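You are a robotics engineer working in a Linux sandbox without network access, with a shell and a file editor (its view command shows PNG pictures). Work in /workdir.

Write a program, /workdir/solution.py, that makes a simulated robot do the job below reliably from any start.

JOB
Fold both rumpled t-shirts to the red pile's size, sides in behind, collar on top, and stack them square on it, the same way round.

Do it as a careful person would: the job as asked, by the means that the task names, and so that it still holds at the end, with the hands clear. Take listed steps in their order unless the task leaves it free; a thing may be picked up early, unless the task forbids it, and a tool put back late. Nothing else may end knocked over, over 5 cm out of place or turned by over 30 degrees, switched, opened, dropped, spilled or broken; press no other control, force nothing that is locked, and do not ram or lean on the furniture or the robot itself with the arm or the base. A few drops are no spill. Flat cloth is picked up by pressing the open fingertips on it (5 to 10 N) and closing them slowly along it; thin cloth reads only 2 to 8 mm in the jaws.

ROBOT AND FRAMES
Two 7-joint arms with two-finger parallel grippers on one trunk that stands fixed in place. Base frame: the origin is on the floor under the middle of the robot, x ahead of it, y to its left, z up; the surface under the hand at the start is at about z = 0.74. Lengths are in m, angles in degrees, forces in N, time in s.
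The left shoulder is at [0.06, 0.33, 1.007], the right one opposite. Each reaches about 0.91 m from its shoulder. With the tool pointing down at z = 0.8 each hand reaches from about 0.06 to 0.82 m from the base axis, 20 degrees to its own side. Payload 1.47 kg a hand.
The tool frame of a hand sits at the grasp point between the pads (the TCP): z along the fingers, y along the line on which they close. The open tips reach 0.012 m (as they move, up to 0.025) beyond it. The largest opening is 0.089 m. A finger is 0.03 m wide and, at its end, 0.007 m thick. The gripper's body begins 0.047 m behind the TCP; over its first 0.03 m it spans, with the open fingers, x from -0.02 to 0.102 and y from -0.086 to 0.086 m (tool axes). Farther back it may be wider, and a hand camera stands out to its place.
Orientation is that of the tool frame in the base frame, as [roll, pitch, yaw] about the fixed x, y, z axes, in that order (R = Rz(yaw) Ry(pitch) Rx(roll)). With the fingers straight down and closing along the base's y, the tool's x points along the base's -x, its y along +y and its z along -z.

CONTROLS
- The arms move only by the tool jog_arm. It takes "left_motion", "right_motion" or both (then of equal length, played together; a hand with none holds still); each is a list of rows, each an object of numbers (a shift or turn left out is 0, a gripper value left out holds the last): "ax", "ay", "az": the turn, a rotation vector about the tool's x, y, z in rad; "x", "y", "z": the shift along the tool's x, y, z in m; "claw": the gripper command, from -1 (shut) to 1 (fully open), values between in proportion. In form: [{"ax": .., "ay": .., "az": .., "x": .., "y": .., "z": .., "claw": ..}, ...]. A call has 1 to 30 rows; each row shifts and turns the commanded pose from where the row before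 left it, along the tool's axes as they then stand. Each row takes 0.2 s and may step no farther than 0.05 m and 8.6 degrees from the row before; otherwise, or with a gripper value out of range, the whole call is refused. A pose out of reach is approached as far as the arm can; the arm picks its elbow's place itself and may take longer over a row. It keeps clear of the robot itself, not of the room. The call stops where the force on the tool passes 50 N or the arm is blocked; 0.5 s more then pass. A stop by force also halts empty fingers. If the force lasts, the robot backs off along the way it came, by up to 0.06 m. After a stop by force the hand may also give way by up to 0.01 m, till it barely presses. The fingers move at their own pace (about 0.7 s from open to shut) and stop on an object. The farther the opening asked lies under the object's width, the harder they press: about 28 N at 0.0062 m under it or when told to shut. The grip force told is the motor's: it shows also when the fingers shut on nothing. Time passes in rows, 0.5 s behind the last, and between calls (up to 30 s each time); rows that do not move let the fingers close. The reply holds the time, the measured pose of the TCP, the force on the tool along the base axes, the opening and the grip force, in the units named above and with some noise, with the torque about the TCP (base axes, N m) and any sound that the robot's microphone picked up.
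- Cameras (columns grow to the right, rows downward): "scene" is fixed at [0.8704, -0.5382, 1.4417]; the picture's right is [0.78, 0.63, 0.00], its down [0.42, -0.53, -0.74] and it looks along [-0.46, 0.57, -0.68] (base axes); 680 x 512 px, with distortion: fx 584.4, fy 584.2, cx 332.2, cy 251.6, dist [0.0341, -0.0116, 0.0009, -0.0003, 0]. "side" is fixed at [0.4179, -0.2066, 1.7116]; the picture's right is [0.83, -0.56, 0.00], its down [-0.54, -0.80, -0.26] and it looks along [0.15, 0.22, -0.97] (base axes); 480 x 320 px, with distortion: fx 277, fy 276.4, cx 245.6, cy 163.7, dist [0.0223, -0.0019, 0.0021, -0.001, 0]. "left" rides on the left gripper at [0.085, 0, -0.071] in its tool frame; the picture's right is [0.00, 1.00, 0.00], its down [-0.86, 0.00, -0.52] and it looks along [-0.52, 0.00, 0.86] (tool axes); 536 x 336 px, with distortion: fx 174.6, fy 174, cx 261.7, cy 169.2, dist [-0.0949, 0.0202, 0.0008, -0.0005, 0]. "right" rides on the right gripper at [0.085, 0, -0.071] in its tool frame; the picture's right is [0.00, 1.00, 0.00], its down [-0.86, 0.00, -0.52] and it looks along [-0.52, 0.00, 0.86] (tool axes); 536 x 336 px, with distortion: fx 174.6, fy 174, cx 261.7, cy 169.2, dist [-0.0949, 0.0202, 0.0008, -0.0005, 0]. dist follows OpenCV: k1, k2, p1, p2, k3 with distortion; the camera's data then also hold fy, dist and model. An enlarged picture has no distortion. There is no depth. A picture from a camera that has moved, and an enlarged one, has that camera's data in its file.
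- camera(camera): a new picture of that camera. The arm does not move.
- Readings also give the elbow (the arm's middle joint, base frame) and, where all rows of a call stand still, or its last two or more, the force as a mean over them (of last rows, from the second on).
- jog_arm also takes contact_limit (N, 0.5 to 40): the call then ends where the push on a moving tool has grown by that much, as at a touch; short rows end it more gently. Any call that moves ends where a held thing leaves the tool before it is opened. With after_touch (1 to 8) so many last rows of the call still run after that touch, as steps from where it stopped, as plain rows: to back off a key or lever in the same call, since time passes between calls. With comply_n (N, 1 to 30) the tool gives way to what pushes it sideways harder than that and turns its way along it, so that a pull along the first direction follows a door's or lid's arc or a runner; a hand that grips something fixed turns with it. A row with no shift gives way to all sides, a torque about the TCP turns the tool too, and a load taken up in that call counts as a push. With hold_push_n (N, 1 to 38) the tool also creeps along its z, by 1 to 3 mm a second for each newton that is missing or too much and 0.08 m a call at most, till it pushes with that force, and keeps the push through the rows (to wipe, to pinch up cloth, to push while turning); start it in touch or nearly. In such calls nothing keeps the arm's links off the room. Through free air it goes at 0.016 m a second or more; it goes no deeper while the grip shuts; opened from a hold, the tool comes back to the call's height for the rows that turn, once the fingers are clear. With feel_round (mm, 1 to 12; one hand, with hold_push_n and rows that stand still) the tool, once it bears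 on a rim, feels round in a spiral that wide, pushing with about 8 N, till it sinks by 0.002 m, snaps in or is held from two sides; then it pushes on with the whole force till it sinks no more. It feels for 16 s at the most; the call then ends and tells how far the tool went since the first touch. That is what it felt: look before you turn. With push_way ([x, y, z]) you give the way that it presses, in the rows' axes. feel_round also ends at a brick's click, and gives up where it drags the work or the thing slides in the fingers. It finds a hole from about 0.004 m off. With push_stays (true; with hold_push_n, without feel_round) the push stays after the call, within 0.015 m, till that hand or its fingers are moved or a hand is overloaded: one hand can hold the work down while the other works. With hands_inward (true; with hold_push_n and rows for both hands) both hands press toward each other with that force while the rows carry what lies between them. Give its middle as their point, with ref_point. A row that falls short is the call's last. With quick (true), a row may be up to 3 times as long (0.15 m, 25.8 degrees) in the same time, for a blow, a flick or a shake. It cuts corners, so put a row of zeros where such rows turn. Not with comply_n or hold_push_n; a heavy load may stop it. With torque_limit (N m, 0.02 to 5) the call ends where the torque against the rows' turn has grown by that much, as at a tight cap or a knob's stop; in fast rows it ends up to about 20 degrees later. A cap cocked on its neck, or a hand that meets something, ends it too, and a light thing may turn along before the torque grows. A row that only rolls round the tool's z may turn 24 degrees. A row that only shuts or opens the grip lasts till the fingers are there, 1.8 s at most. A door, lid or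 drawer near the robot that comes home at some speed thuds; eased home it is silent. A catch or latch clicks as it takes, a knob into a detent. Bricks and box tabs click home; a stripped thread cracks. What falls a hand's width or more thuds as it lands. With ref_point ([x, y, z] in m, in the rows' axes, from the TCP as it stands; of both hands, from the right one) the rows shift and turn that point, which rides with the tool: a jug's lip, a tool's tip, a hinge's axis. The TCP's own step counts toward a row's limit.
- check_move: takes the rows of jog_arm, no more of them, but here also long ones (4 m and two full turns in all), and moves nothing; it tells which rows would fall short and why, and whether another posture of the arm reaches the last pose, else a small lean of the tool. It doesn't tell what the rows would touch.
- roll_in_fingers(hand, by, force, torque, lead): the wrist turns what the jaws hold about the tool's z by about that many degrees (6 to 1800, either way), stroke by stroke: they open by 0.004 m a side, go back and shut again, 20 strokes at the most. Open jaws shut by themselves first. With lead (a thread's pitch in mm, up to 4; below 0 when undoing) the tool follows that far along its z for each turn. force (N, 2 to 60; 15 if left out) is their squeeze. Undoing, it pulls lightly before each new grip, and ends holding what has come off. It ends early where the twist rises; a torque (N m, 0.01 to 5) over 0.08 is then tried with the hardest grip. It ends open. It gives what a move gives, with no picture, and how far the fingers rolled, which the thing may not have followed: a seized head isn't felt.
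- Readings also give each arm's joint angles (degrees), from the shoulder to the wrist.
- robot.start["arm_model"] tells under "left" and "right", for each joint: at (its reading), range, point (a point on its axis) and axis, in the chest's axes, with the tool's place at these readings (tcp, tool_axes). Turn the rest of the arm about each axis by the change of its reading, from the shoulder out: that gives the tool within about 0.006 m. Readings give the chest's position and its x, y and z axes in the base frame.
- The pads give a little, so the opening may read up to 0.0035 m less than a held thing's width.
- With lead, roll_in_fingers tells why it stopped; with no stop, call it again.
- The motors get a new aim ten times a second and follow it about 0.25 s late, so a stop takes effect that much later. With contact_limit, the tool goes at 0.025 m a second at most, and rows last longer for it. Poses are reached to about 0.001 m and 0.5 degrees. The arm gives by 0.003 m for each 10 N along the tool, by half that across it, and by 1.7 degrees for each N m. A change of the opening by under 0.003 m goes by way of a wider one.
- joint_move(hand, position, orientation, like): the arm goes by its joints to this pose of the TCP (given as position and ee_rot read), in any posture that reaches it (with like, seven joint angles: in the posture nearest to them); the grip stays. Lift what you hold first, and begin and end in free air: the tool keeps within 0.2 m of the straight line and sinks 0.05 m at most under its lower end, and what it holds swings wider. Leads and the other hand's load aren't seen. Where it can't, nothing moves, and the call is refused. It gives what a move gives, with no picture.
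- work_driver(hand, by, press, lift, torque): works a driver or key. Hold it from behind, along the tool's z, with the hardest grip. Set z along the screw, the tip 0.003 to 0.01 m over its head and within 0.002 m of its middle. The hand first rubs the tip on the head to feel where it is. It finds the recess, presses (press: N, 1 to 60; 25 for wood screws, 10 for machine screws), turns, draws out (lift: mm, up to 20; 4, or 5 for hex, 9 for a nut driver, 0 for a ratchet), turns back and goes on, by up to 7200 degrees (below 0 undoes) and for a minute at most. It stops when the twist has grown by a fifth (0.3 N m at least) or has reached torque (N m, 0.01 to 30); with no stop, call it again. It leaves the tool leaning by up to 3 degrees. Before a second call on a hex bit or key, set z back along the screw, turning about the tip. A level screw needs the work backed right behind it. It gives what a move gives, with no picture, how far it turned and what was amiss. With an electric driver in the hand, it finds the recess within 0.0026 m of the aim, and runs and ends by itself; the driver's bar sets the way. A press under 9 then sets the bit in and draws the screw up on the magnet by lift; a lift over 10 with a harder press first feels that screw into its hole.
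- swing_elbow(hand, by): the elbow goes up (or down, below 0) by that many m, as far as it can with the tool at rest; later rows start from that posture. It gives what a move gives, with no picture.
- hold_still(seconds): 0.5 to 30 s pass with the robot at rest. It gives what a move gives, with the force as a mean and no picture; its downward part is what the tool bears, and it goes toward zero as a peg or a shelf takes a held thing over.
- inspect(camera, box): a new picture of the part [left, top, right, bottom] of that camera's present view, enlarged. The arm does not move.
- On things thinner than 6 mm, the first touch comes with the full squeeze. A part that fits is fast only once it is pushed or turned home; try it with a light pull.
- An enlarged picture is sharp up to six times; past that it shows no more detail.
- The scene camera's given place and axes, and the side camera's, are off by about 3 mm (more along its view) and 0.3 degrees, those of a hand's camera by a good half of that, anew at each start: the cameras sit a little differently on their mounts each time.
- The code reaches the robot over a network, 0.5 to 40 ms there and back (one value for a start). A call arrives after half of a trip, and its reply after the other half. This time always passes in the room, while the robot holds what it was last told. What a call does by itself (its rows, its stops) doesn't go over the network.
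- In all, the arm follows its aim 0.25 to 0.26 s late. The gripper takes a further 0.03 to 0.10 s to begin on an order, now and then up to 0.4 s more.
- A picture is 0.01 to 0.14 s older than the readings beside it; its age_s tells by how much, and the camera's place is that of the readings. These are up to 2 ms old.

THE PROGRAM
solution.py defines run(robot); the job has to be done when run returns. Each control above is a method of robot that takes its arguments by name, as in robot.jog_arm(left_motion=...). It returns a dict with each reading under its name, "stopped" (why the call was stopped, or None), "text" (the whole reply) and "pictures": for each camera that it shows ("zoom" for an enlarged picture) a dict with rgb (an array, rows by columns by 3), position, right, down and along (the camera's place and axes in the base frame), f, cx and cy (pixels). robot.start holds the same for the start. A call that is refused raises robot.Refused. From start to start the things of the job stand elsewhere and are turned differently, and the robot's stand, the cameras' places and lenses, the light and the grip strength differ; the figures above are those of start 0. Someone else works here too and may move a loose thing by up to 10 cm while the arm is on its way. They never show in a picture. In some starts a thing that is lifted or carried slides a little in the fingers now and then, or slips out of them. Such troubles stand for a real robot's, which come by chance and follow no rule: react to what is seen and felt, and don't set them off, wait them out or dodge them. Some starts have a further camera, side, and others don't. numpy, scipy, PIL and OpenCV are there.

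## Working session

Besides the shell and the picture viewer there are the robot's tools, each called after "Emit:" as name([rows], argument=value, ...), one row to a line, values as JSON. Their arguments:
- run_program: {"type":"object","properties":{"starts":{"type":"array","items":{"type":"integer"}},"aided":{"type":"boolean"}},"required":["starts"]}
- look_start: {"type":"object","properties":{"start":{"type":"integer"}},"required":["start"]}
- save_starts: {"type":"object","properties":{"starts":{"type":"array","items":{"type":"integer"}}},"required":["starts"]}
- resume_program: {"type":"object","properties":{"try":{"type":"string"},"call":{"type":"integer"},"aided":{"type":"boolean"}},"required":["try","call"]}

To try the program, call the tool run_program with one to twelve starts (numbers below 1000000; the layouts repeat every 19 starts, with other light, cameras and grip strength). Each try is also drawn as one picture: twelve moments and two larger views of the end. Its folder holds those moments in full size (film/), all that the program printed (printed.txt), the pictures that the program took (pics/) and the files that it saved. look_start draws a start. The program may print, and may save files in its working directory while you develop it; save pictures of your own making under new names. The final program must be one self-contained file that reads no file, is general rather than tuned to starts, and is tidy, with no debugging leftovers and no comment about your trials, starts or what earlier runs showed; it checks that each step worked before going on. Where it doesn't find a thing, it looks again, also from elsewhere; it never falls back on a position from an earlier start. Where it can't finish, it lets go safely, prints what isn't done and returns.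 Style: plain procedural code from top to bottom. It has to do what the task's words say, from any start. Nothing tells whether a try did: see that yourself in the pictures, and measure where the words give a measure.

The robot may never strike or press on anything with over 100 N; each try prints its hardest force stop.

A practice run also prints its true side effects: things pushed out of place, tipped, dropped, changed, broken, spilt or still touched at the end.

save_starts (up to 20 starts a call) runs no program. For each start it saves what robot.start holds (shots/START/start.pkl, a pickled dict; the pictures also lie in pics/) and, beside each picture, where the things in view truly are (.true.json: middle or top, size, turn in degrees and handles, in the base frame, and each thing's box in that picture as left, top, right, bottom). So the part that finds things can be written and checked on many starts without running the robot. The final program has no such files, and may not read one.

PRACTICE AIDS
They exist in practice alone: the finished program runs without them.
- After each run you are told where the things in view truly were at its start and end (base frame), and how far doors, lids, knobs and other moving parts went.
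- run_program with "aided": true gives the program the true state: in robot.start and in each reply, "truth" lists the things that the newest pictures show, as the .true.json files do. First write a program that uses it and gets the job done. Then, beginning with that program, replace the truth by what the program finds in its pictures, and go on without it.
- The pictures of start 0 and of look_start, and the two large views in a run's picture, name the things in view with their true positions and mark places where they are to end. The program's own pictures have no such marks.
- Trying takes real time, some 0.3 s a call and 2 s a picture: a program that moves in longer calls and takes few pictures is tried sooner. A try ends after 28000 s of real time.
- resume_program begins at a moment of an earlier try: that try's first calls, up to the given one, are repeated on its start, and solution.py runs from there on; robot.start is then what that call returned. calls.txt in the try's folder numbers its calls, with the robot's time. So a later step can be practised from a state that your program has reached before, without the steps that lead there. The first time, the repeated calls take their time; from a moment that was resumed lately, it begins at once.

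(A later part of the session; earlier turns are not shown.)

View /workdir/tmp/a.png

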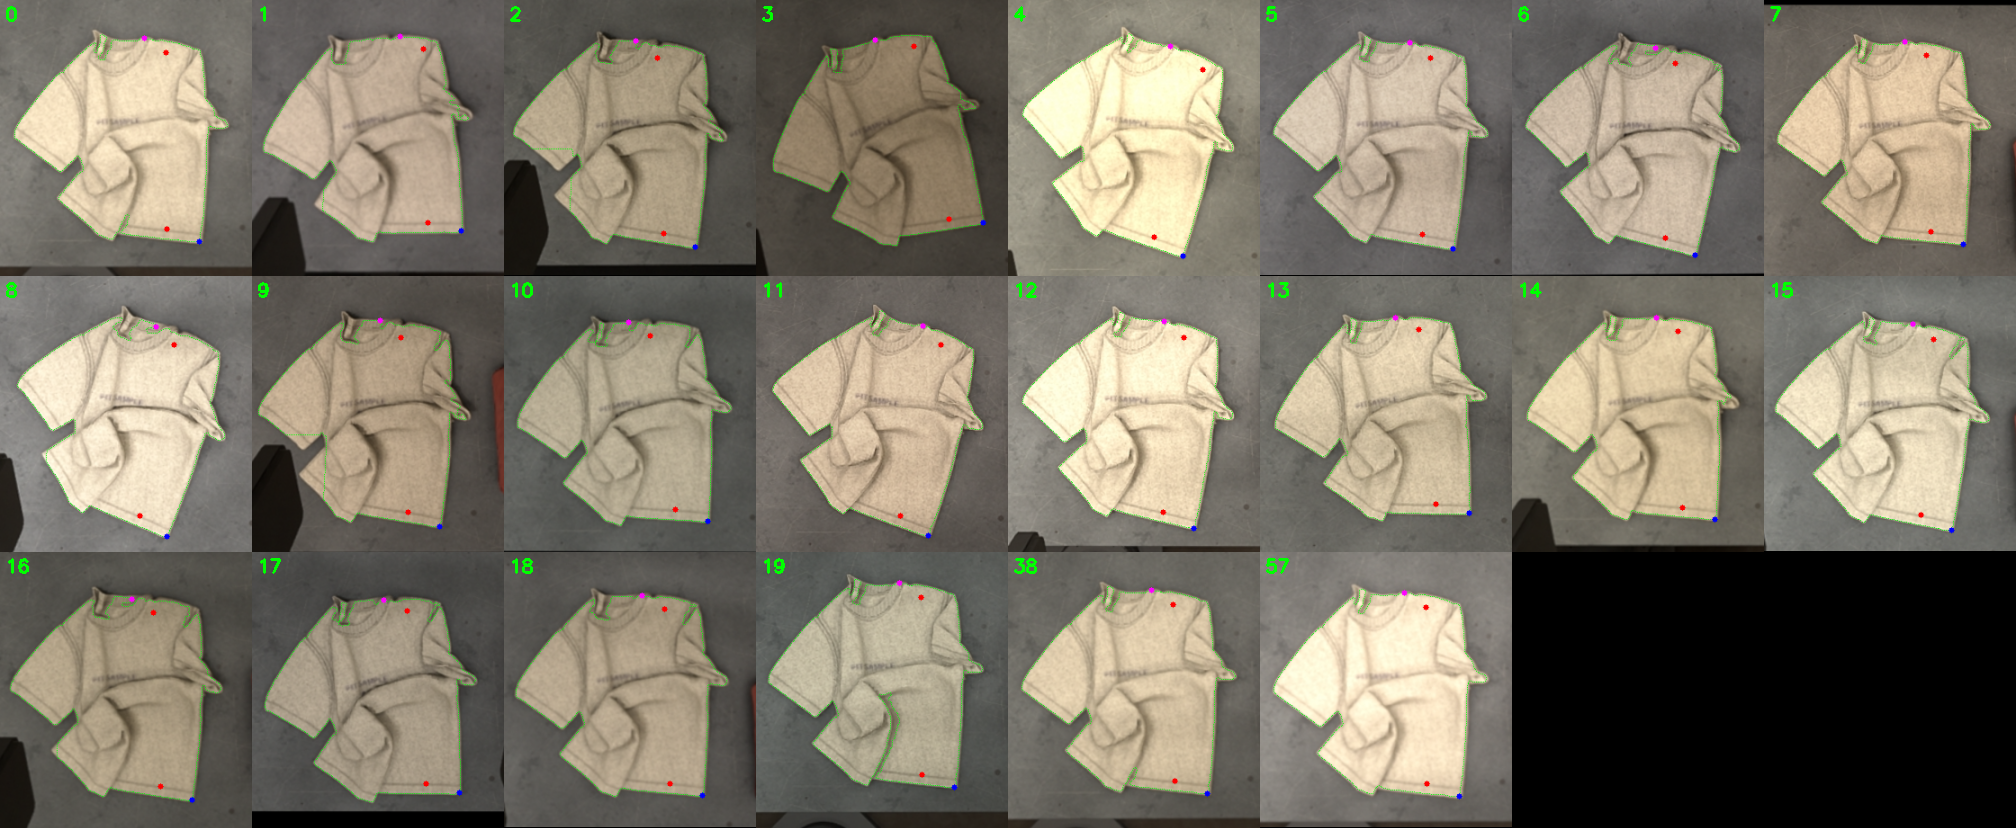

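View /workdir/tmp/b.png

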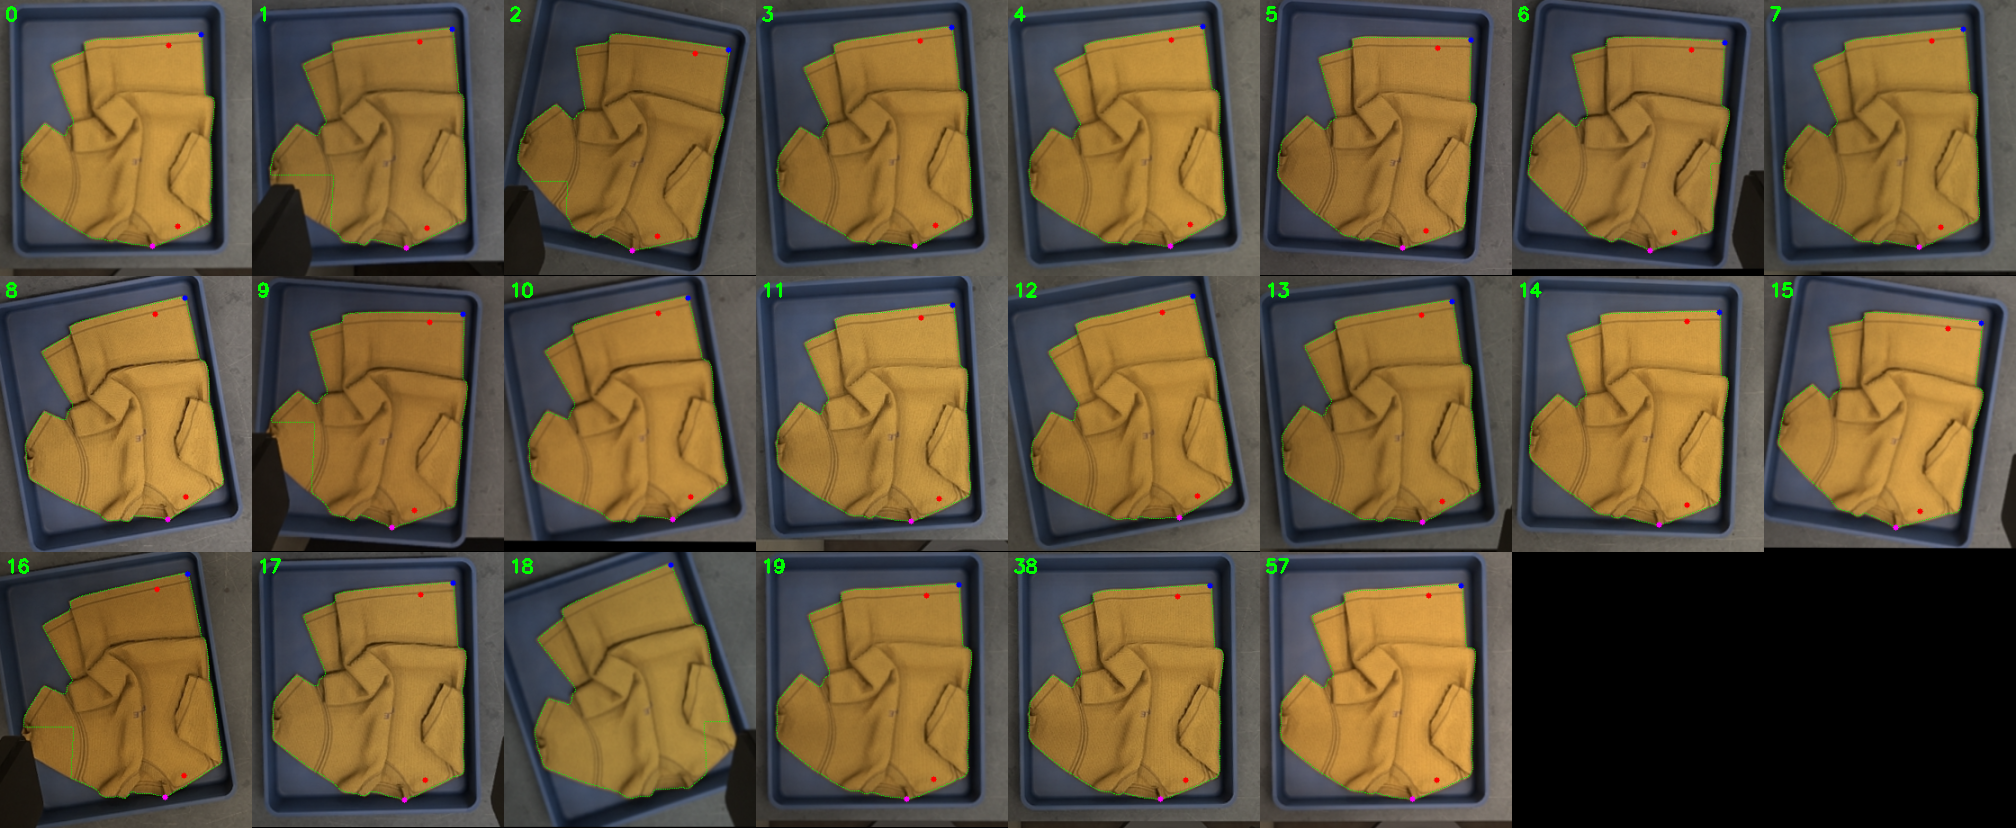

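```bash
cd /workdir; cat dev/lib.py; echo ------; sed -n '/^def run/,$p' solution.py
```

```text
import time
import numpy as np
import cv2
from scipy.spatial.transform import Rotation as Rot

TABLE = 0.74
ROBOT = None
STATE = {}

def tool(yaw=0.0, lean=(0.0, 0.0)):
    """fingers down, tool x along base direction yaw; tips lean toward the horizontal vector lean (degrees)"""
    R = Rot.from_euler('z', yaw - 180, degrees=True) * Rot.from_euler('y', 180, degrees=True)
    return (Rot.from_rotvec(np.radians([lean[1], -lean[0], 0])) * R).as_matrix()

def pose(h):
    return np.array(STATE[h + '_position']), Rot.from_euler('xyz', STATE[h + '_ee_rot'], degrees=True).as_matrix()

def report(tag, r, t):
    s = '%s t=%.1f real=%.0f' % (tag, r.get('t', -1), time.time() - t)
    for h in ('left', 'right'):
        s += '\n    %s p=%s F=%s w=%.4f g=%.0f q=%s' % (h[0], np.round(r[h + '_position'], 3).tolist(), r[h + '_contact_force'], r[h + '_width'], r[h + '_grip_force'], np.round(r[h + '_joint angles']).astype(int).tolist())
    for l in r['text'].split('\n'):
        if not l.startswith(('t:', 'left_', 'right_', 'chest')) and 'joints allow' not in l:
            s += '\n    ! ' + l
            print(tag, l)
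    if r['stopped']:
        print(tag, 'STOPPED', r['stopped'])
    log(s)

def log(*a):
    with open('log.txt', 'a') as f:
        print(*a, file=f)

def call(name, tag='', **kw):
    t = time.time()
    r = getattr(ROBOT, name)(**kw)
    STATE.update({k: v for k, v in r.items() if k != 'pictures'})
    report(name + ' ' + tag, r, t)
    return r

def claw(width):
    return float(np.clip(width / 0.089 * 2 - 1, -1, 1))

def path(legs, step=0.04, tag='', **opts):
    """legs: list of dicts hand -> (p, R or None, width or None); optional 'step', 'n'"""
    hands = [h for h in ('left', 'right') if any(h in l for l in legs)]
    cur = {h: pose(h) for h in hands}
    rows = {h: [] for h in hands}
    for l in legs:
        goal = {}
        n = l.get('n', 1)
        for h in hands:
            g = tuple(l.get(h, ())) + (None,) * 3
            p = cur[h][0] if g[0] is None else np.array(g[0], float)
            R = cur[h][1] if g[1] is None else g[1]
            goal[h] = p, R, g[2]
            n = max(n, int(np.ceil(np.linalg.norm(p - cur[h][0]) / l.get('step', step) - 1e-6)), int(np.ceil(Rot.from_matrix(cur[h][1].T @ R).magnitude() / (0.44 if opts.get('quick') else 0.145))))
        for h in hands:
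            p0, Rc = cur[h]
            p, R, wd = goal[h]
            w = Rot.from_matrix(Rc.T @ R).as_rotvec() / n
            for i in range(n):
                d = Rc.T @ (p - p0) / n
                row = dict(zip(('x', 'y', 'z', 'ax', 'ay', 'az'), map(float, [*d, *w])))
                if wd is not None:
                    row['claw'] = claw(wd[0] + (wd[1] - wd[0]) * (i + 1) / n) if isinstance(wd, tuple) else claw(wd)
                rows[h].append(row)
                Rc = Rc @ Rot.from_rotvec(w).as_matrix()
            cur[h] = p, R
    N = len(rows[hands[0]])
    for i in range(0, N, 30):
        r = call('jog_arm', tag + ' rows=%d' % min(30, N - i), **{h + '_motion': rows[h][i:i + 30] for h in hands}, **opts)
        if r['stopped']:
            break
    return r

def go(step=0.04, tag='', opts={}, **leg):
    return path([leg], step, tag, **opts)

def jmove(h, p, R, like=None):
    kw = {} if like is None else {'like': [float(v) for v in like]}
    return call('joint_move', h, hand=h, position=[float(v) for v in p], orientation=[float(v) for v in Rot.from_matrix(R).as_euler('xyz', degrees=True)], **kw)

def shot(c, box=None):
    r = ROBOT.camera(camera=c) if box is None else ROBOT.inspect(camera=c, box=box)
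    if 'truth' in r:
        for t in r['truth']:
            if 'basket' not in t['name']: print('    truth', t)
    return list(r['pictures'].values())[0]

def begin(robot):
    global ROBOT
    ROBOT = robot
    STATE.update({k: v for k, v in robot.start.items() if k != 'pictures'})

def unit(deg):
    return np.array([np.cos(np.radians(deg)), np.sin(np.radians(deg))])

def seed(h, p, yaw):
    s = 1 if h == 'left' else -1
    az = np.degrees(np.arctan2(p[1] - 0.33 * s, p[0] - 0.06))
    return [-s * az, 10, 0, 90, 0, 80, (s * (yaw - az) + 180) % 360 - 180]

def fly(h, p, yaw, lean=(0, 0)):
    return jmove(h, p, tool(yaw, lean), seed(h, p, yaw))

def tipz(R, floor=TABLE):
    """TCP height at which the lowest corner of the shut tips meets the floor"""
    return floor + 0.025 * abs(R[2, 2]) + 0.010 * abs(R[2, 0])

def pinch(w=0.035, press=0.0005, n=5, **hands):
    """hands: h=(xy, R)"""
    path([{h: ([*xy, tipz(R) + 0.04], R, w) for h, (xy, R) in hands.items()}], tag='above')
    path([{h: ([*xy, tipz(R) + 0.008],) for h, (xy, R) in hands.items()},
          dict({h: ([*xy, tipz(R) - press],) for h, (xy, R) in hands.items()}, n=2)], tag='press')
    path([dict({h: ([*xy, tipz(R) - press + 0.002], None, (w, 0.0)) for h, (xy, R) in hands.items()}, n=n)], tag='shut')

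def overview(x=0.55, y=-0.2):
    path([dict(left=([0.45, 0.25, 1.05], None, 0.089), right=([x, y, 1.1], None, 0.089))])
    fly('right', [x - 0.03, y, 1.12], 181, (-15, 0))
    shot('right', [150, 20, 380, 220]); shot('scene')

RES = 0.0015
X0, Y0, NX, NY = 0.1, -0.95, 640, 1080

def topview(pic, z):
    X, Y = np.meshgrid(X0 + RES * np.arange(NX), Y0 + RES * np.arange(NY), indexing='ij')
    D = np.stack([X, Y, np.full_like(X, z)], -1) - pic['position']
    d = D @ pic['along']
    x, y = D @ pic['right'] / d, D @ pic['down'] / d
    ok = (d > 0.02) & (x * x + y * y < 4) & ((y < 0.15) | ((abs(x) < 0.32) & (y < 0.55)))
    if 'dist' in pic:
        k1, k2, p1, p2, k3 = pic['dist']; r2 = x * x + y * y; g = 1 + k1 * r2 + k2 * r2 * r2 + k3 * r2 ** 3
        x, y = x * g + 2 * p1 * x * y + p2 * (r2 + 2 * x * x), y * g + p1 * (r2 + 2 * y * y) + 2 * p2 * x * y
    u, v = pic['f'] * x + pic['cx'], pic.get('fy', pic['f']) * y + pic['cy']
    h, w = pic['rgb'].shape[:2]
    ok &= (u >= 0) & (u <= w - 1) & (v >= 0) & (v <= h - 1)
    return cv2.remap(np.ascontiguousarray(pic['rgb']), u.astype('f4'), v.astype('f4'), cv2.INTER_LINEAR).astype('f4'), ok

def cream_outline(pic, box, z=0.745):
    im, ok = topview(pic, z)
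    X, Y = np.meshgrid(X0 + RES * np.arange(NX), Y0 + RES * np.arange(NY), indexing='ij')
    ok &= (X > box[0]) & (X < box[1]) & (Y > box[2]) & (Y < box[3])
    g = cv2.GaussianBlur(im[:, :, 1], (0, 0), 1)
    t, _ = cv2.threshold(g[ok].astype('u1'), 0, 255, cv2.THRESH_OTSU)
    m = (ok & (g > t) & (im[:, :, 2] > 0.6 * im[:, :, 1]) & (im[:, :, 2] < 1.05 * im[:, :, 1])).astype('u1')
    m = cv2.morphologyEx(m, cv2.MORPH_CLOSE, np.ones((5, 5)))
    c = max(cv2.findContours(m, cv2.RETR_EXTERNAL, cv2.CHAIN_APPROX_NONE)[0], key=cv2.contourArea)[:, 0]
    return np.c_[X0 + RES * c[:, 1], Y0 + RES * c[:, 0]]

def tip(p, R, w=None):
    """goal for the fingertips at p = (x, y, height over the table)"""
    return np.array([p[0], p[1], TABLE + p[2] + 0.010 * abs(R[2, 0])]) - 0.025 * R[:, 2], R, w

def pinch2(w=0.03, floor=0.0, rows=3, press=0.0, **hands):
    path([{h: tip([*xy, floor + 0.035], R, w) for h, (xy, R) in hands.items()},
          dict({h: tip([*xy, floor + 0.008], R) for h, (xy, R) in hands.items()}),
          dict({h: tip([*xy, floor - press], R) for h, (xy, R) in hands.items()}, n=2)], tag='press')
    path([dict({h: (tip([*xy, floor - press + 0.002], R)[0], None, (w, 0.0)) for h, (xy, R) in hands.items()}, n=rows)], tag='shut')

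def look(x=0.5, y=-0.17, z=1.22):
    fly('right', [x, y, z], 0, (14, 0))
    return shot('right', [150, 10, 374, 230])

def slack(h, tcp, R):
    d = tcp - [0.06, 0.33 if h == 'left' else -0.33, 1.007] - 0.247 * R[:, 2]
    al = d @ R[:, 2]
    return 0.648 - np.hypot(al, np.linalg.norm(d - al * R[:, 2]) - 0.075)

def G(h, p, yaw, lean=(0, 0), w=None, level=False):
    out = np.array(p[:2]) - [0.06, 0.33 if h == 'left' else -0.33]
    out = out / np.linalg.norm(out)
    if level:
        out = unit(yaw) * np.sign(out @ unit(yaw))
    for extra in range(0, 56):
        g = tip(p, tool(yaw, np.array(lean) + extra * out), w)
        if slack(h, g[0], g[1]) > 0.012:
            break
    return g

def L(left=None, right=None, **kw):
    d = dict(kw)
    if left: d['left'] = G('left', *left)
    if right: d['right'] = G('right', *right)
    return d

def flyto(h, p, yaw, lean=(0, 0), level=False):
    g = G(h, p, yaw, lean, level=level)
    return jmove(h, g[0], g[1], seed(h, p, yaw))

def pinch3(w, floor=0.0, **hands):
    """hands: h=(xy, yaw, lean)"""
    Rs = {h: G(h, [*a[0], floor + 0.035], a[1], a[2] if len(a) > 2 else (0, 0), level=True)[1] for h, a in hands.items()}
    pinch2(w, floor, 1, 0.0, **{h: (hands[h][0], Rs[h]) for h in hands})
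    log('   pinched', {h: (np.round(hands[h][0], 3).tolist(), STATE[h + '_width']) for h in hands})

def red_rect(pic, z=0.782):
    im, ok = topview(pic, z)
    m = (ok & (im[:, :, 0] > 1.7 * im[:, :, 1]) & (im[:, :, 0] > 40)).astype('u1')
    m[:int((0.3 - X0) / RES)] = 0
    m = cv2.morphologyEx(m, cv2.MORPH_OPEN, np.ones((5, 5)))
    c = max(cv2.findContours(m, cv2.RETR_EXTERNAL, cv2.CHAIN_APPROX_NONE)[0], key=cv2.contourArea)[:, 0]
    P = np.c_[X0 + RES * c[:, 1], Y0 + RES * c[:, 0]].astype('f4')
    (x, y), (a, b), t = cv2.minAreaRect(P)
    if a < b: a, b, t = b, a, t + 90
    return np.array([x, y]), a, b, (t + 90) % 180 - 90

FS = [615.3, 491.7, 692.6, 575.6, 560.8, 580.1, 595.4, 562.8, 555.1, 593.3, 574.5, 578.3]
------
def run(robot):
    begin(robot)
    import pickle
    fs = FS
    v = fs.index(round(robot.start['pictures']['scene']['f'], 1))
    t0 = time.time()
    sh = [[0.683, -0.193], [0.674, -0.180], [0.664, -0.166]][v % 3]
    wp = [0.045, 0.055][v // 3 % 2]
    midcuff = v % 2
    bite = [0.018, 0.028][v // 2 % 2]
    apex = [0.07, 0.12, 0.17][v // 4]
    lyaw = [-35, -55][v // 2 % 2]
    log('variant', v, sh, wp, midcuff, bite, apex, lyaw)
    fly('right', [0.55, -0.36, 1.0], 10)
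    fly('left', [0.45, -0.1, 0.95], -50)
    hem = np.array([0.486, -0.12]) + 0.05 * unit(220) + 0.014 * unit(-50)
    pinch3(0.045, left=(hem, -50))
    path([L(([0.44, -0.13, 0.07], -55)), L(([0.42, -0.03, 0.10], -65), ([*sh, 0.08], 10, (0, 0), wp))], step=0.049)
    pinch3(wp, right=(sh, 10))
    yl = -0.018; yr = yl - 0.345
    Xn = 0.42
    path([L(([0.50, -0.01, 0.2], -75), ([0.70, -0.29, 0.2], -40)),
          L(([0.70, yl, 0.39], -90, (10, 0)), ([0.73, yr, 0.39], -90, (15, 0)))], step=0.049, tag='hang')
    g = G('right', [0.73, yr - 0.05, 0.39], -90, (15, 0))
    path([dict(right=(g[0],), step=0.004)], contact_limit=1.2, tag='stretch')
    a, b = [pose(h)[0] + 0.025 * pose(h)[1][:, 2] for h in ('left', 'right')]
    span = np.linalg.norm(a - b) - 0.004
    log('span', span)
    yr = yl - span
    T = (25, 0)
    path([L(([0.73, yl, 0.37], -90, T), ([0.78, yr + 0.004, 0.37], -90, T)),
          L(([0.72, yl, 0.31], -90, T), ([0.75, yr + 0.002, 0.31], -90, T)),
          L(([Xn + 0.08, yl, 0.09], -90, T), ([Xn + 0.08, yr, 0.09], -90, (20, 0))),
          L(([Xn + 0.01, yl, 0.012], -90, T), ([Xn + 0.01, yr, 0.012], -90, (20, 0))),
          L(([Xn + 0.006, yl, 0.013], -90, T, 0.025), ([Xn + 0.006, yr, 0.013], -90, (20, 0), 0.025), n=2),
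          L(([Xn - 0.02, yl, 0.04], -90, T), ([Xn - 0.02, yr, 0.04], -90, (15, 0))),
          L(([0.45, 0.1, 0.2], -60, (0, 0), 0.089), ([0.48, yr, 0.2], -60, (0, 0), 0.089))], step=0.04, tag='lay')
    fly('left', [0.5, 0.28, 1.05], -45)
    pic = look(0.52, -0.2)
    box = (0.3, 0.9, -0.485, 0.08)
    C = cream_outline(pic, box)
    cuff = C[np.argmax(C @ unit(-15))]; hem = C[np.argmax(C @ unit(55))]
    near = np.median(C[(C[:, 0] < C[:, 0].min() + 0.03) & (C[:, 1] > -0.33) & (C[:, 1] < -0.08), 0])
    log('cuff', cuff, 'hem', hem, 'near', near)
    Xf = near + 0.178
    if midcuff:
        a = cuff + 0.035 * unit(115) - (bite - 0.015) * unit(25); ya = 115
    else:
        a = cuff + [-(bite - 0.015) - 0.004, 0.01]; ya = 90
    b = hem + [-(bite - 0.015), -0.018]
    mr, ml = a[0] - Xf - 0.015, b[0] - Xf - 0.012
    flyto('right', [*a, 0.12], ya); flyto('left', [*b, 0.12], -90)
    pinch3(0.03, left=(b, -90), right=(a, ya))
    F = (30, 0); yb = 180 - ya
    path([L(([Xf + ml * 0.6, b[1], ml * 0.7 + 0.005], -90), ([Xf + mr * 0.6, a[1], mr * 0.7], ya)),
          L(([Xf - ml * 0.3, b[1], ml * 0.8 + 0.005], -90, F), ([Xf - mr * 0.3, a[1], mr * 0.8], 90, F)),
          L(([Xf - ml, b[1], 0.014], -90, F), ([Xf - mr, a[1], 0.022], yb, F)),
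          L(([Xf - ml - 0.004, b[1], 0.015], -90, F, 0.025), ([Xf - mr - 0.004, a[1], 0.023], yb, F, 0.025), n=2),
          L(([Xf - ml - 0.03, b[1], 0.045], -90, F), ([Xf - mr - 0.03, a[1], 0.05], yb, (20, 0))),
          L(([0.45, 0.1, 0.2], -60, (0, 0), 0.089), ([0.48, a[1], 0.2], 60, (0, 0), 0.089))], step=0.04, tag='fold')
    fly('left', [0.5, 0.28, 1.05], -45)
    pic = look(0.52, -0.2)
    C = cream_outline(pic, box)
    def sides(y):
        x = C[abs(C[:, 1] - y) < 0.004, 0]
        return x.min(), x.max()
    def ends(x):
        y = C[abs(C[:, 0] - x) < 0.008, 1]
        return y.min(), y.max()
    cn, cf = sides(C[:, 1].min() + 0.06); hn, hf = sides(C[:, 1].max() - 0.045)
    a = np.array([cn + 0.018, ends(cn + 0.022)[0] + 0.008]); b = np.array([cf - 0.018, ends(cf - 0.022)[0] + 0.008])
    yh = min(ends(hn + 0.02)[1], ends(hf - 0.02)[1]) - 0.008
    A = np.array([hn + 0.018, yh]); B = np.array([hf - 0.018, yh])
    log('half', a, b, A, B)
    flyto('right', [*b, 0.12], 0); flyto('left', [*a, 0.1], lyaw, level=True)
    pinch3(0.04, left=(a, lyaw), right=(b, 0))
    def at(f, h): return [*(a + (A - a) * f), h], [*(b + (B - b) * f), h]
    F = (0, -25)
    legs = []
    for f, h, yw in [(0.17, apex * 0.7, lyaw * 0.7), (0.5, apex, 0), (0.83, apex * 0.6 + 0.01, -lyaw * 0.4), (1, 0.022, -lyaw * 0.5)]:
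        p, q = at(f, h)
        legs.append(L((p, yw, (12, -25)), (q, 0, (0, -25 * min(1, f * 1.5)))))
    legs.append(L((p + np.array([0, 0.004, 0.001]), yw, (12, -25), 0.025), (q + np.array([0, 0.004, 0.001]), 0, F, 0.025), n=2))
    legs.append(L((p + np.array([0, 0.03, 0.04]), yw, (12, -25)), (q + np.array([0, 0.03, 0.04]), 0, F)))
    legs.append(L(([0.42, 0.15, 0.2], 0, (0, 0), 0.089), ([0.58, -0.1, 0.2], 0, (0, 0), 0.089)))
    path(legs, tag='half')
    fly('left', [0.5, 0.28, 1.05], -45)
    # fetch
    fly('right', [0.516, -0.70, 0.9], 90)
    R = tool(90)
    path([dict(right=tip([0.516, -0.70, -0.005], R, 0.089)), dict(right=tip([0.516, -0.47, -0.005], R), step=0.025),
          dict(right=tip([0.516, -0.49, -0.005], R)), dict(right=tip([0.516, -0.49, 0.15], R))], step=0.04, tag='fetch')
    pic = look(0.52, -0.25, 1.18)
    c, Lp, Wp, tp = red_rect(pic)
    C = cream_outline(pic, (0.3, 0.9, c[1] + 0.1, 0.08), 0.755)
    fn, ff = sides(C[:, 1].min() + 0.04)
    a = np.array([fn + 0.018, ends(fn + 0.022)[0] + 0.01]); b = np.array([ff - 0.018, ends(ff - 0.022)[0] + 0.01])
    Ln = C[:, 1].max() - (a[1] + b[1]) / 2
    s = np.linalg.norm(a - b) / 2
    log('pile', c, Lp, Wp, tp, 'grip', a, b, Ln)
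    flyto('right', [*b, 0.12], 0); flyto('left', [*a, 0.1], 0, (22, 0))
    pinch3(0.05, 0.001, left=(a, 0, (22, 0)), right=(b, 0))
    m = (a + b) / 2
    def both(p, h, yaw, ll, rl, w=None, **kw):
        d = s * unit(yaw)
        return L(([*(p - d), h], yaw, ll, w), ([*(p + d), h], yaw, rl, w), **kw)
    u = unit(tp); H = 0.042; yw = tp - 90
    n = c - u * (Lp / 2 - 0.005)
    path([both(m + [0, 0.03], 0.10, 0, (20, -20), (0, 0)),
          both(m + [0.02, 0.10], 0.20, -25, (12, -25), (0, 5)),
          both(m + [0.04, 0.10], Ln + 0.06, -60, (5, -22), (5, 5)),
          both(n + u * (Ln + 0.005), H + Ln + 0.015, yw, (10, -20), (15, 5))], step=0.04, tag='carry')
    shot('scene'); shot('side')
    path([both(n + u * Ln * 0.97, H + Ln - 0.035, yw, (20, -20), (20, 5)),
          both(n + u * Ln * 0.4, H + Ln * 0.48, yw, (22, -20), (22, 5)),
          both(n + u * 0.008, H + 0.015, yw, (22, -20), (20, 5)),
          both(n + u * 0.004, H + 0.016, yw, (22, -20), (20, 5), 0.035, n=2),
          both(n - u * 0.025, H + 0.055, yw, (22, -20), (15, 5)),
          L(([0.42, -0.05, 0.25], -60, (0, 0), 0.089), ([0.48, -0.45, 0.25], -60, (0, 0), 0.089))], step=0.04, tag='stack')
    fly('left', [0.5, 0.28, 1.05], -45)
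    look(0.52, -0.36, 1.12)
    print('real', time.time() - t0)

FS = [615.3, 491.7, 692.6, 575.6, 560.8, 580.1, 595.4, 562.8, 555.1, 593.3, 574.5, 578.3]
```

```bash
cd /workdir; cat src/see.py; echo -----; cat tmp/t1.py; echo ----; cat tmp/geo.py; echo ----; cat tmp/grid.py; cat dev/mk.sh; ls runs
```

```text
import numpy as np
import cv2

TABLE = 0.74
RES = 0.0015
GX, GY = np.meshgrid(np.arange(0.12, 1.0, RES), np.arange(-0.9, 0.65, RES), indexing='ij')


def unit(deg):
    return np.array([np.cos(np.radians(deg)), np.sin(np.radians(deg))])


def heading(v):
    return np.degrees(np.arctan2(v[1], v[0]))


def wrap(deg):
    return (deg + 180) % 360 - 180


def project(pic, points):
    """Pixel column and row of base-frame points, and whether they show clear of the hand's own fingers."""
    d = points - pic['position']
    depth = np.maximum(d @ pic['along'], 1e-3)
    x, y = d @ pic['right'] / depth, d @ pic['down'] / depth
    r2 = x * x + y * y
    seen = (r2 < 4) & ((y < 0.15) | ((abs(x) < 0.32) & (y < 0.55)))
    if 'dist' in pic:
        k1, k2, p1, p2, k3 = pic['dist']
        r2 = np.minimum(r2, 4)
        gain = 1 + k1 * r2 + k2 * r2 ** 2 + k3 * r2 ** 3
        x, y = x * gain + 2 * p1 * x * y + p2 * (r2 + 2 * x * x), y * gain + p1 * (r2 + 2 * y * y) + 2 * p2 * x * y
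    u, v = pic['f'] * x + pic['cx'], pic.get('fy', pic['f']) * y + pic['cy']
    rows, cols = pic['rgb'].shape[:2]
    return u, v, seen & (u >= 0) & (u <= cols - 1) & (v >= 0) & (v <= rows - 1)


def top_view(pic, height):
    """The picture laid onto the level plane at that height over the table, with a mask for each kind of thing."""
    u, v, seen = project(pic, np.stack([GX, GY, np.full_like(GX, TABLE + height)], -1))
    rgb = cv2.remap(pic['rgb'].astype('f4'), u.astype('f4'), v.astype('f4'), cv2.INTER_LINEAR)
    r, g, b = cv2.split(cv2.GaussianBlur(rgb, (0, 0), 0.8) + 1)
    view = {'rgb': rgb, 'grey': (r + g) / 2, 'seen': seen}
    view['red'] = seen & (r > 1.7 * g) & (r > 35)
    view['basket'] = seen & (b > 1.35 * r) & (b > 30)
    view['yellow'] = seen & (b < 0.66 * g) & (r > 50) & ~view['red']
    plain = seen & ~(view['red'] | view['basket'] | view['yellow'])
    level = np.percentile(g[plain & (GX > 0.4)], 30)
    bright = np.percentile(g[plain], 98.5)
    view['cream'] = plain & (g > max(1.4 * level, 0.45 * level + 0.5 * bright))
    view['table'] = plain & ~view['cream']
    return view


def outline(mask):
    """The largest patch's outline, anticlockwise, as evenly spaced base-frame points; None if there is none."""
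    mask = cv2.morphologyEx(mask.astype('u1'), cv2.MORPH_CLOSE, np.ones((3, 3)))
    mask = cv2.morphologyEx(mask, cv2.MORPH_OPEN, np.ones((3, 3)))
    found = cv2.findContours(mask, cv2.RETR_EXTERNAL, cv2.CHAIN_APPROX_NONE)[0]
    best = max(found, key=cv2.contourArea, default=None)
    if best is None or cv2.contourArea(best) * RES ** 2 < 0.006:
        return None
    cols, rows = best[:, 0].T
    ring = np.c_[GX[rows, cols], GY[rows, cols]]
    ring = (np.roll(ring, 1, 0) + ring + np.roll(ring, -1, 0)) / 3
    if cv2.contourArea(ring.astype('f4'), True) < 0:
        ring = ring[::-1]
    ring = np.vstack([ring, ring[:1]])
    run = np.r_[0, np.cumsum(np.linalg.norm(np.diff(ring, axis=0), axis=1))]
    at = np.arange(0, run[-1], RES)
    return np.c_[np.interp(at, run, ring[:, 0]), np.interp(at, run, ring[:, 1])]


def sample(image, points):
    rows, cols = (points[..., 0] - GX[0, 0]) / RES, (points[..., 1] - GY[0, 0]) / RES
    return cv2.remap(image.astype('f4'), np.atleast_2d(cols).astype('f4'), np.atleast_2d(rows).astype('f4'), cv2.INTER_LINEAR)


def bends(ring, arm):
    """How sharply the outline turns at each point, in degrees; outward corners are positive."""
    n = round(arm / RES)
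    return wrap(heading((np.roll(ring, -n, 0) - ring).T) - heading((ring - np.roll(ring, n, 0)).T))


def straight_run(ring, start, way):
    """Direction and length of the straight piece of outline that begins at that index."""
    edge = ring[(start + way * np.arange(4, 170)) % len(ring)]
    n = 12
    while n < len(edge):
        along = unit(heading(edge[n] - edge[0]))
        if abs((edge[:n] - edge[0]) @ [-along[1], along[0]]).max() > 0.004:
            break
        n += 2
    chord = edge[max(n - 8, 10)] - edge[0]
    return unit(heading(chord)), (n + 2) * RES


def stitch_depth(view, corner, along, inward):
    """How much darker than its surroundings the darkest line is that runs just inside an edge."""
    s, t = np.meshgrid(np.arange(0.025, 0.085, RES), np.arange(0.004, 0.034, 0.001), indexing='ij')
    profile = np.log(sample(view['grey'], corner + s[..., None] * along + t[..., None] * inward)).mean(0)
    return (np.minimum(profile[:-10], profile[10:]) - profile[5:-5]).max()


def hem_corners(view, ring):
    """Square corners where a stitched edge meets a plain one, the clearest first."""
    bend = bends(ring, 0.024)
    found = []
    for i in np.flatnonzero((bend > 60) & (bend >= np.max([np.roll(bend, k) for k in range(-12, 13)], 0))):
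        edges = [straight_run(ring, i, 1), straight_run(ring, i, -1)]
        if abs(edges[0][0] @ edges[1][0]) > 0.4:
            continue
        depth = [stitch_depth(view, ring[i], edges[k][0], edges[1 - k][0]) for k in (0, 1)]
        k = int(np.argmax(depth))
        (hem, hem_length), (side, side_length) = edges[k], edges[1 - k]
        score = min(hem_length, 0.14) * 2 + min(side_length, 0.14) + min(depth[k] - depth[1 - k], 0.03)
        found.append({'at': ring[i], 'hem': hem, 'side': side, 'hem_length': hem_length, 'side_length': side_length,
                      'stitch': depth[k], 'other': depth[1 - k], 'score': score})
    return sorted(found, key=lambda c: -c['score'])


def fold_line_holds(ring, corner):
    """The places on the hem and on the shoulder where this side of the shirt is to be folded, or None."""
    inward = corner['hem']
    up = np.array([-inward[1], inward[0]])
    up *= np.sign(up @ corner['side'])
    up = unit(heading(up + corner['side']))
    inward = unit(heading(inward - (inward @ up) * up))
    rise, depth = (ring - corner['at']) @ up, (ring - corner['at']) @ inward
    band = (depth > 0.04) & (depth < 0.15)
    top = band & (rise > rise[band].max() - 0.07)
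    if not 0.28 < rise[band].max() < 0.48:
        return None
    bend = np.where(top & (depth > 0.07), bends(ring, 0.015), -180)
    tip = np.argmax(bend)
    line = depth[tip] - 0.038 if bend[tip] > 25 else 0.06
    near = top & (abs(depth - line) < 0.008)
    if not near.any():
        return None
    shoulder = corner['at'] + line * inward + (rise[near].max() - 0.02) * up
    hem = corner['at'] + 0.055 * corner['hem'] + 0.014 * up
    return hem, shoulder, up, inward, ring[tip], bend[tip]
-----
import sys,glob; sys.path.insert(0,'/workdir/tmp'); sys.path.insert(0,'/workdir/src')
from geo import load, mont
from see import *
def draw(view,box,marks,ring=None,scale=1.0):
    im=view['rgb'][:,:,::-1].astype('u1').copy()
    px=lambda p:(int(round((p[1]-GY[0,0])/RES)),int(round((p[0]-GX[0,0])/RES)))
    if ring is not None:
        for p in ring[::2]: im[px(p)[1],px(p)[0]]=(0,255,0)
    for p,c in marks: cv2.circle(im,px(p),3,c,-1)
    a,b=px((box[0],box[2])),px((box[1],box[3]))
    return cv2.resize(im[max(a[1],0):b[1],max(a[0],0):b[0]][::-1,::-1],None,fx=scale,fy=scale,interpolation=cv2.INTER_AREA)
if __name__=='__main__':
  for name,k,h,out in [('cream',0,0.005,'a'),('yellow',1,0.01,'b')]:
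    ims=[];lab=[]
    for r in sorted(glob.glob('/workdir/runs/01[12]_*'),key=lambda s:int(s.split('start')[-1])):
        view=top_view(load(sorted(glob.glob(r+'/pics/*zoom.png'))[k]),h)
        ring=outline(view[name]); cs=hem_corners(view,ring); c=cs[0]
        H=fold_line_holds(ring,c)
        print(r[-7:],name,' | '.join('%.2f %.2f st %.3f %.3f sc %.2f'%(c['hem_length'],c['side_length'],c['stitch'],c['other'],c['score']) for c in cs[:2]), H and (round(H[5]), np.round((H[1]-c['at'])@H[3],3)))
        m=ring.mean(0)
        ims.append(draw(view,(m[0]-.23,m[0]+.23,m[1]-.21,m[1]+.21),[(c['at'],(255,0,0))]+([(H[0],(0,0,255)),(H[1],(0,0,255)),(H[4],(255,0,255))] if H else []),ring,0.9)); lab.append(r.split('start')[-1])
    mont(ims,8,'/workdir/tmp/%s.png'%out,1,lab)
----
import json, cv2, numpy as np, sys
sys.path.insert(0,'/workdir/tmp')
from mont import mont
def load(p):
    p=p.replace('.png','')
    d=json.load(open(p+'.json'))
    d={k:(np.array(v) if isinstance(v,list) else v) for k,v in d.items()}
    d['rgb']=cv2.imread(p+'.png')[:,:,::-1].copy()
    return d
def project(c,P):
    D=P-c['position']
    z=D@c['along']; x=D@c['right']/z; y=D@c['down']/z
    bad=(z<0.01)|(x*x+y*y>4.5)
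    if 'dist' in c:
        k1,k2,p1,p2,k3=c['dist']; r2=x*x+y*y; g=1+k1*r2+k2*r2*r2+k3*r2**3
        x,y=x*g+2*p1*x*y+p2*(r2+2*x*x), y*g+p1*(r2+2*y*y)+2*p2*x*y
    u=c['f']*x+c['cx']; v=c.get('fy',c['f'])*y+c['cy']
    return np.where(bad,-1,u),np.where(bad,-1,v)
def top(c,x0,x1,y0,y1,z=0.745,res=0.001,grid=0.05):
    # picture up = +x, picture left = +y (the robot's view)
    xs=np.arange(x1,x0,-res); ys=np.arange(y1,y0,-res)
    X,Y=np.meshgrid(xs,ys,indexing='ij')
    u,v=project(c,np.stack([X,Y,np.full_like(X,z)],-1))
    im=cv2.remap(c['rgb'][:,:,::-1].copy(),u.astype('f4'),v.astype('f4'),cv2.INTER_CUBIC)
    if grid:
        o=im.copy()
        for x in np.arange(np.ceil(x0/grid)*grid,x1,grid):
            r=int(round((x1-x)/res)); cv2.line(o,(0,r),(im.shape[1],r),(255,255,0),1)
        for y in np.arange(np.ceil(y0/grid)*grid,y1,grid):
            q=int(round((y1-y)/res)); cv2.line(o,(q,0),(q,im.shape[0]),(255,255,0),1)
        im=cv2.addWeighted(o,0.25,im,0.75,0)
        for x in np.arange(np.ceil(x0/grid)*grid,x1,grid):
            r=int(round((x1-x)/res)); cv2.putText(im,'%.2f'%x,(0,r),cv2.FONT_HERSHEY_SIMPLEX,0.35,(0,255,255),1)
        for y in np.arange(np.ceil(y0/grid)*grid,y1,grid):
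            q=int(round((y1-y)/res)); cv2.putText(im,'%.2f'%y,(q-12,10),cv2.FONT_HERSHEY_SIMPLEX,0.35,(0,255,255),1)
    return im
----
import sys,glob,os; sys.path.insert(0,'/workdir/tmp')
from geo import *
# grid.py RUN k "box" res cols z : k-th zoom picture of each start
runs=sorted(glob.glob('/workdir/runs/%s*'%sys.argv[1]),key=lambda s:int(s.split('start')[-1]))
ks=[int(k) for k in sys.argv[2].split(',')]; box=eval(sys.argv[3]); res=float(sys.argv[4]); cols=int(sys.argv[5]); z=float(sys.argv[6]) if len(sys.argv)>6 else 0.747
ims=[];lab=[]
for r in runs:
    fs=sorted(glob.glob(r+'/pics/*zoom.png'))
    for k in ks:
        if k<len(fs) and len(fs)>0:
            ims.append(top(load(fs[k]),*box,z,res)); lab.append(r.split('start')[-1])
mont(ims,cols,'/workdir/tmp/a.png',1,lab)
#!/bin/bash
cd /workdir; cat dev/lib.py > solution.py; cat >> solution.py; date
002_start1
003_start4
004_start4
005_start4
007_start23
007_start4
007_start61
008_start23
008_start4
008_start61
008_start80
010_start118
010_start137
010_start23
010_start4
010_start42
010_start61
010_start80
010_start99
011_start0
011_start1
011_start10
011_start11
011_start2
011_start3
011_start4
011_start5
011_start6
011_start7
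011_start8
011_start9
012_start12
012_start13
012_start14
012_start15
012_start16
012_start17
012_start18
012_start19
012_start38
012_start57
014_start118
014_start137
014_start156
014_start175
014_start194
014_start213
014_start23
014_start4
014_start42
014_start61
014_start80
014_start99
```

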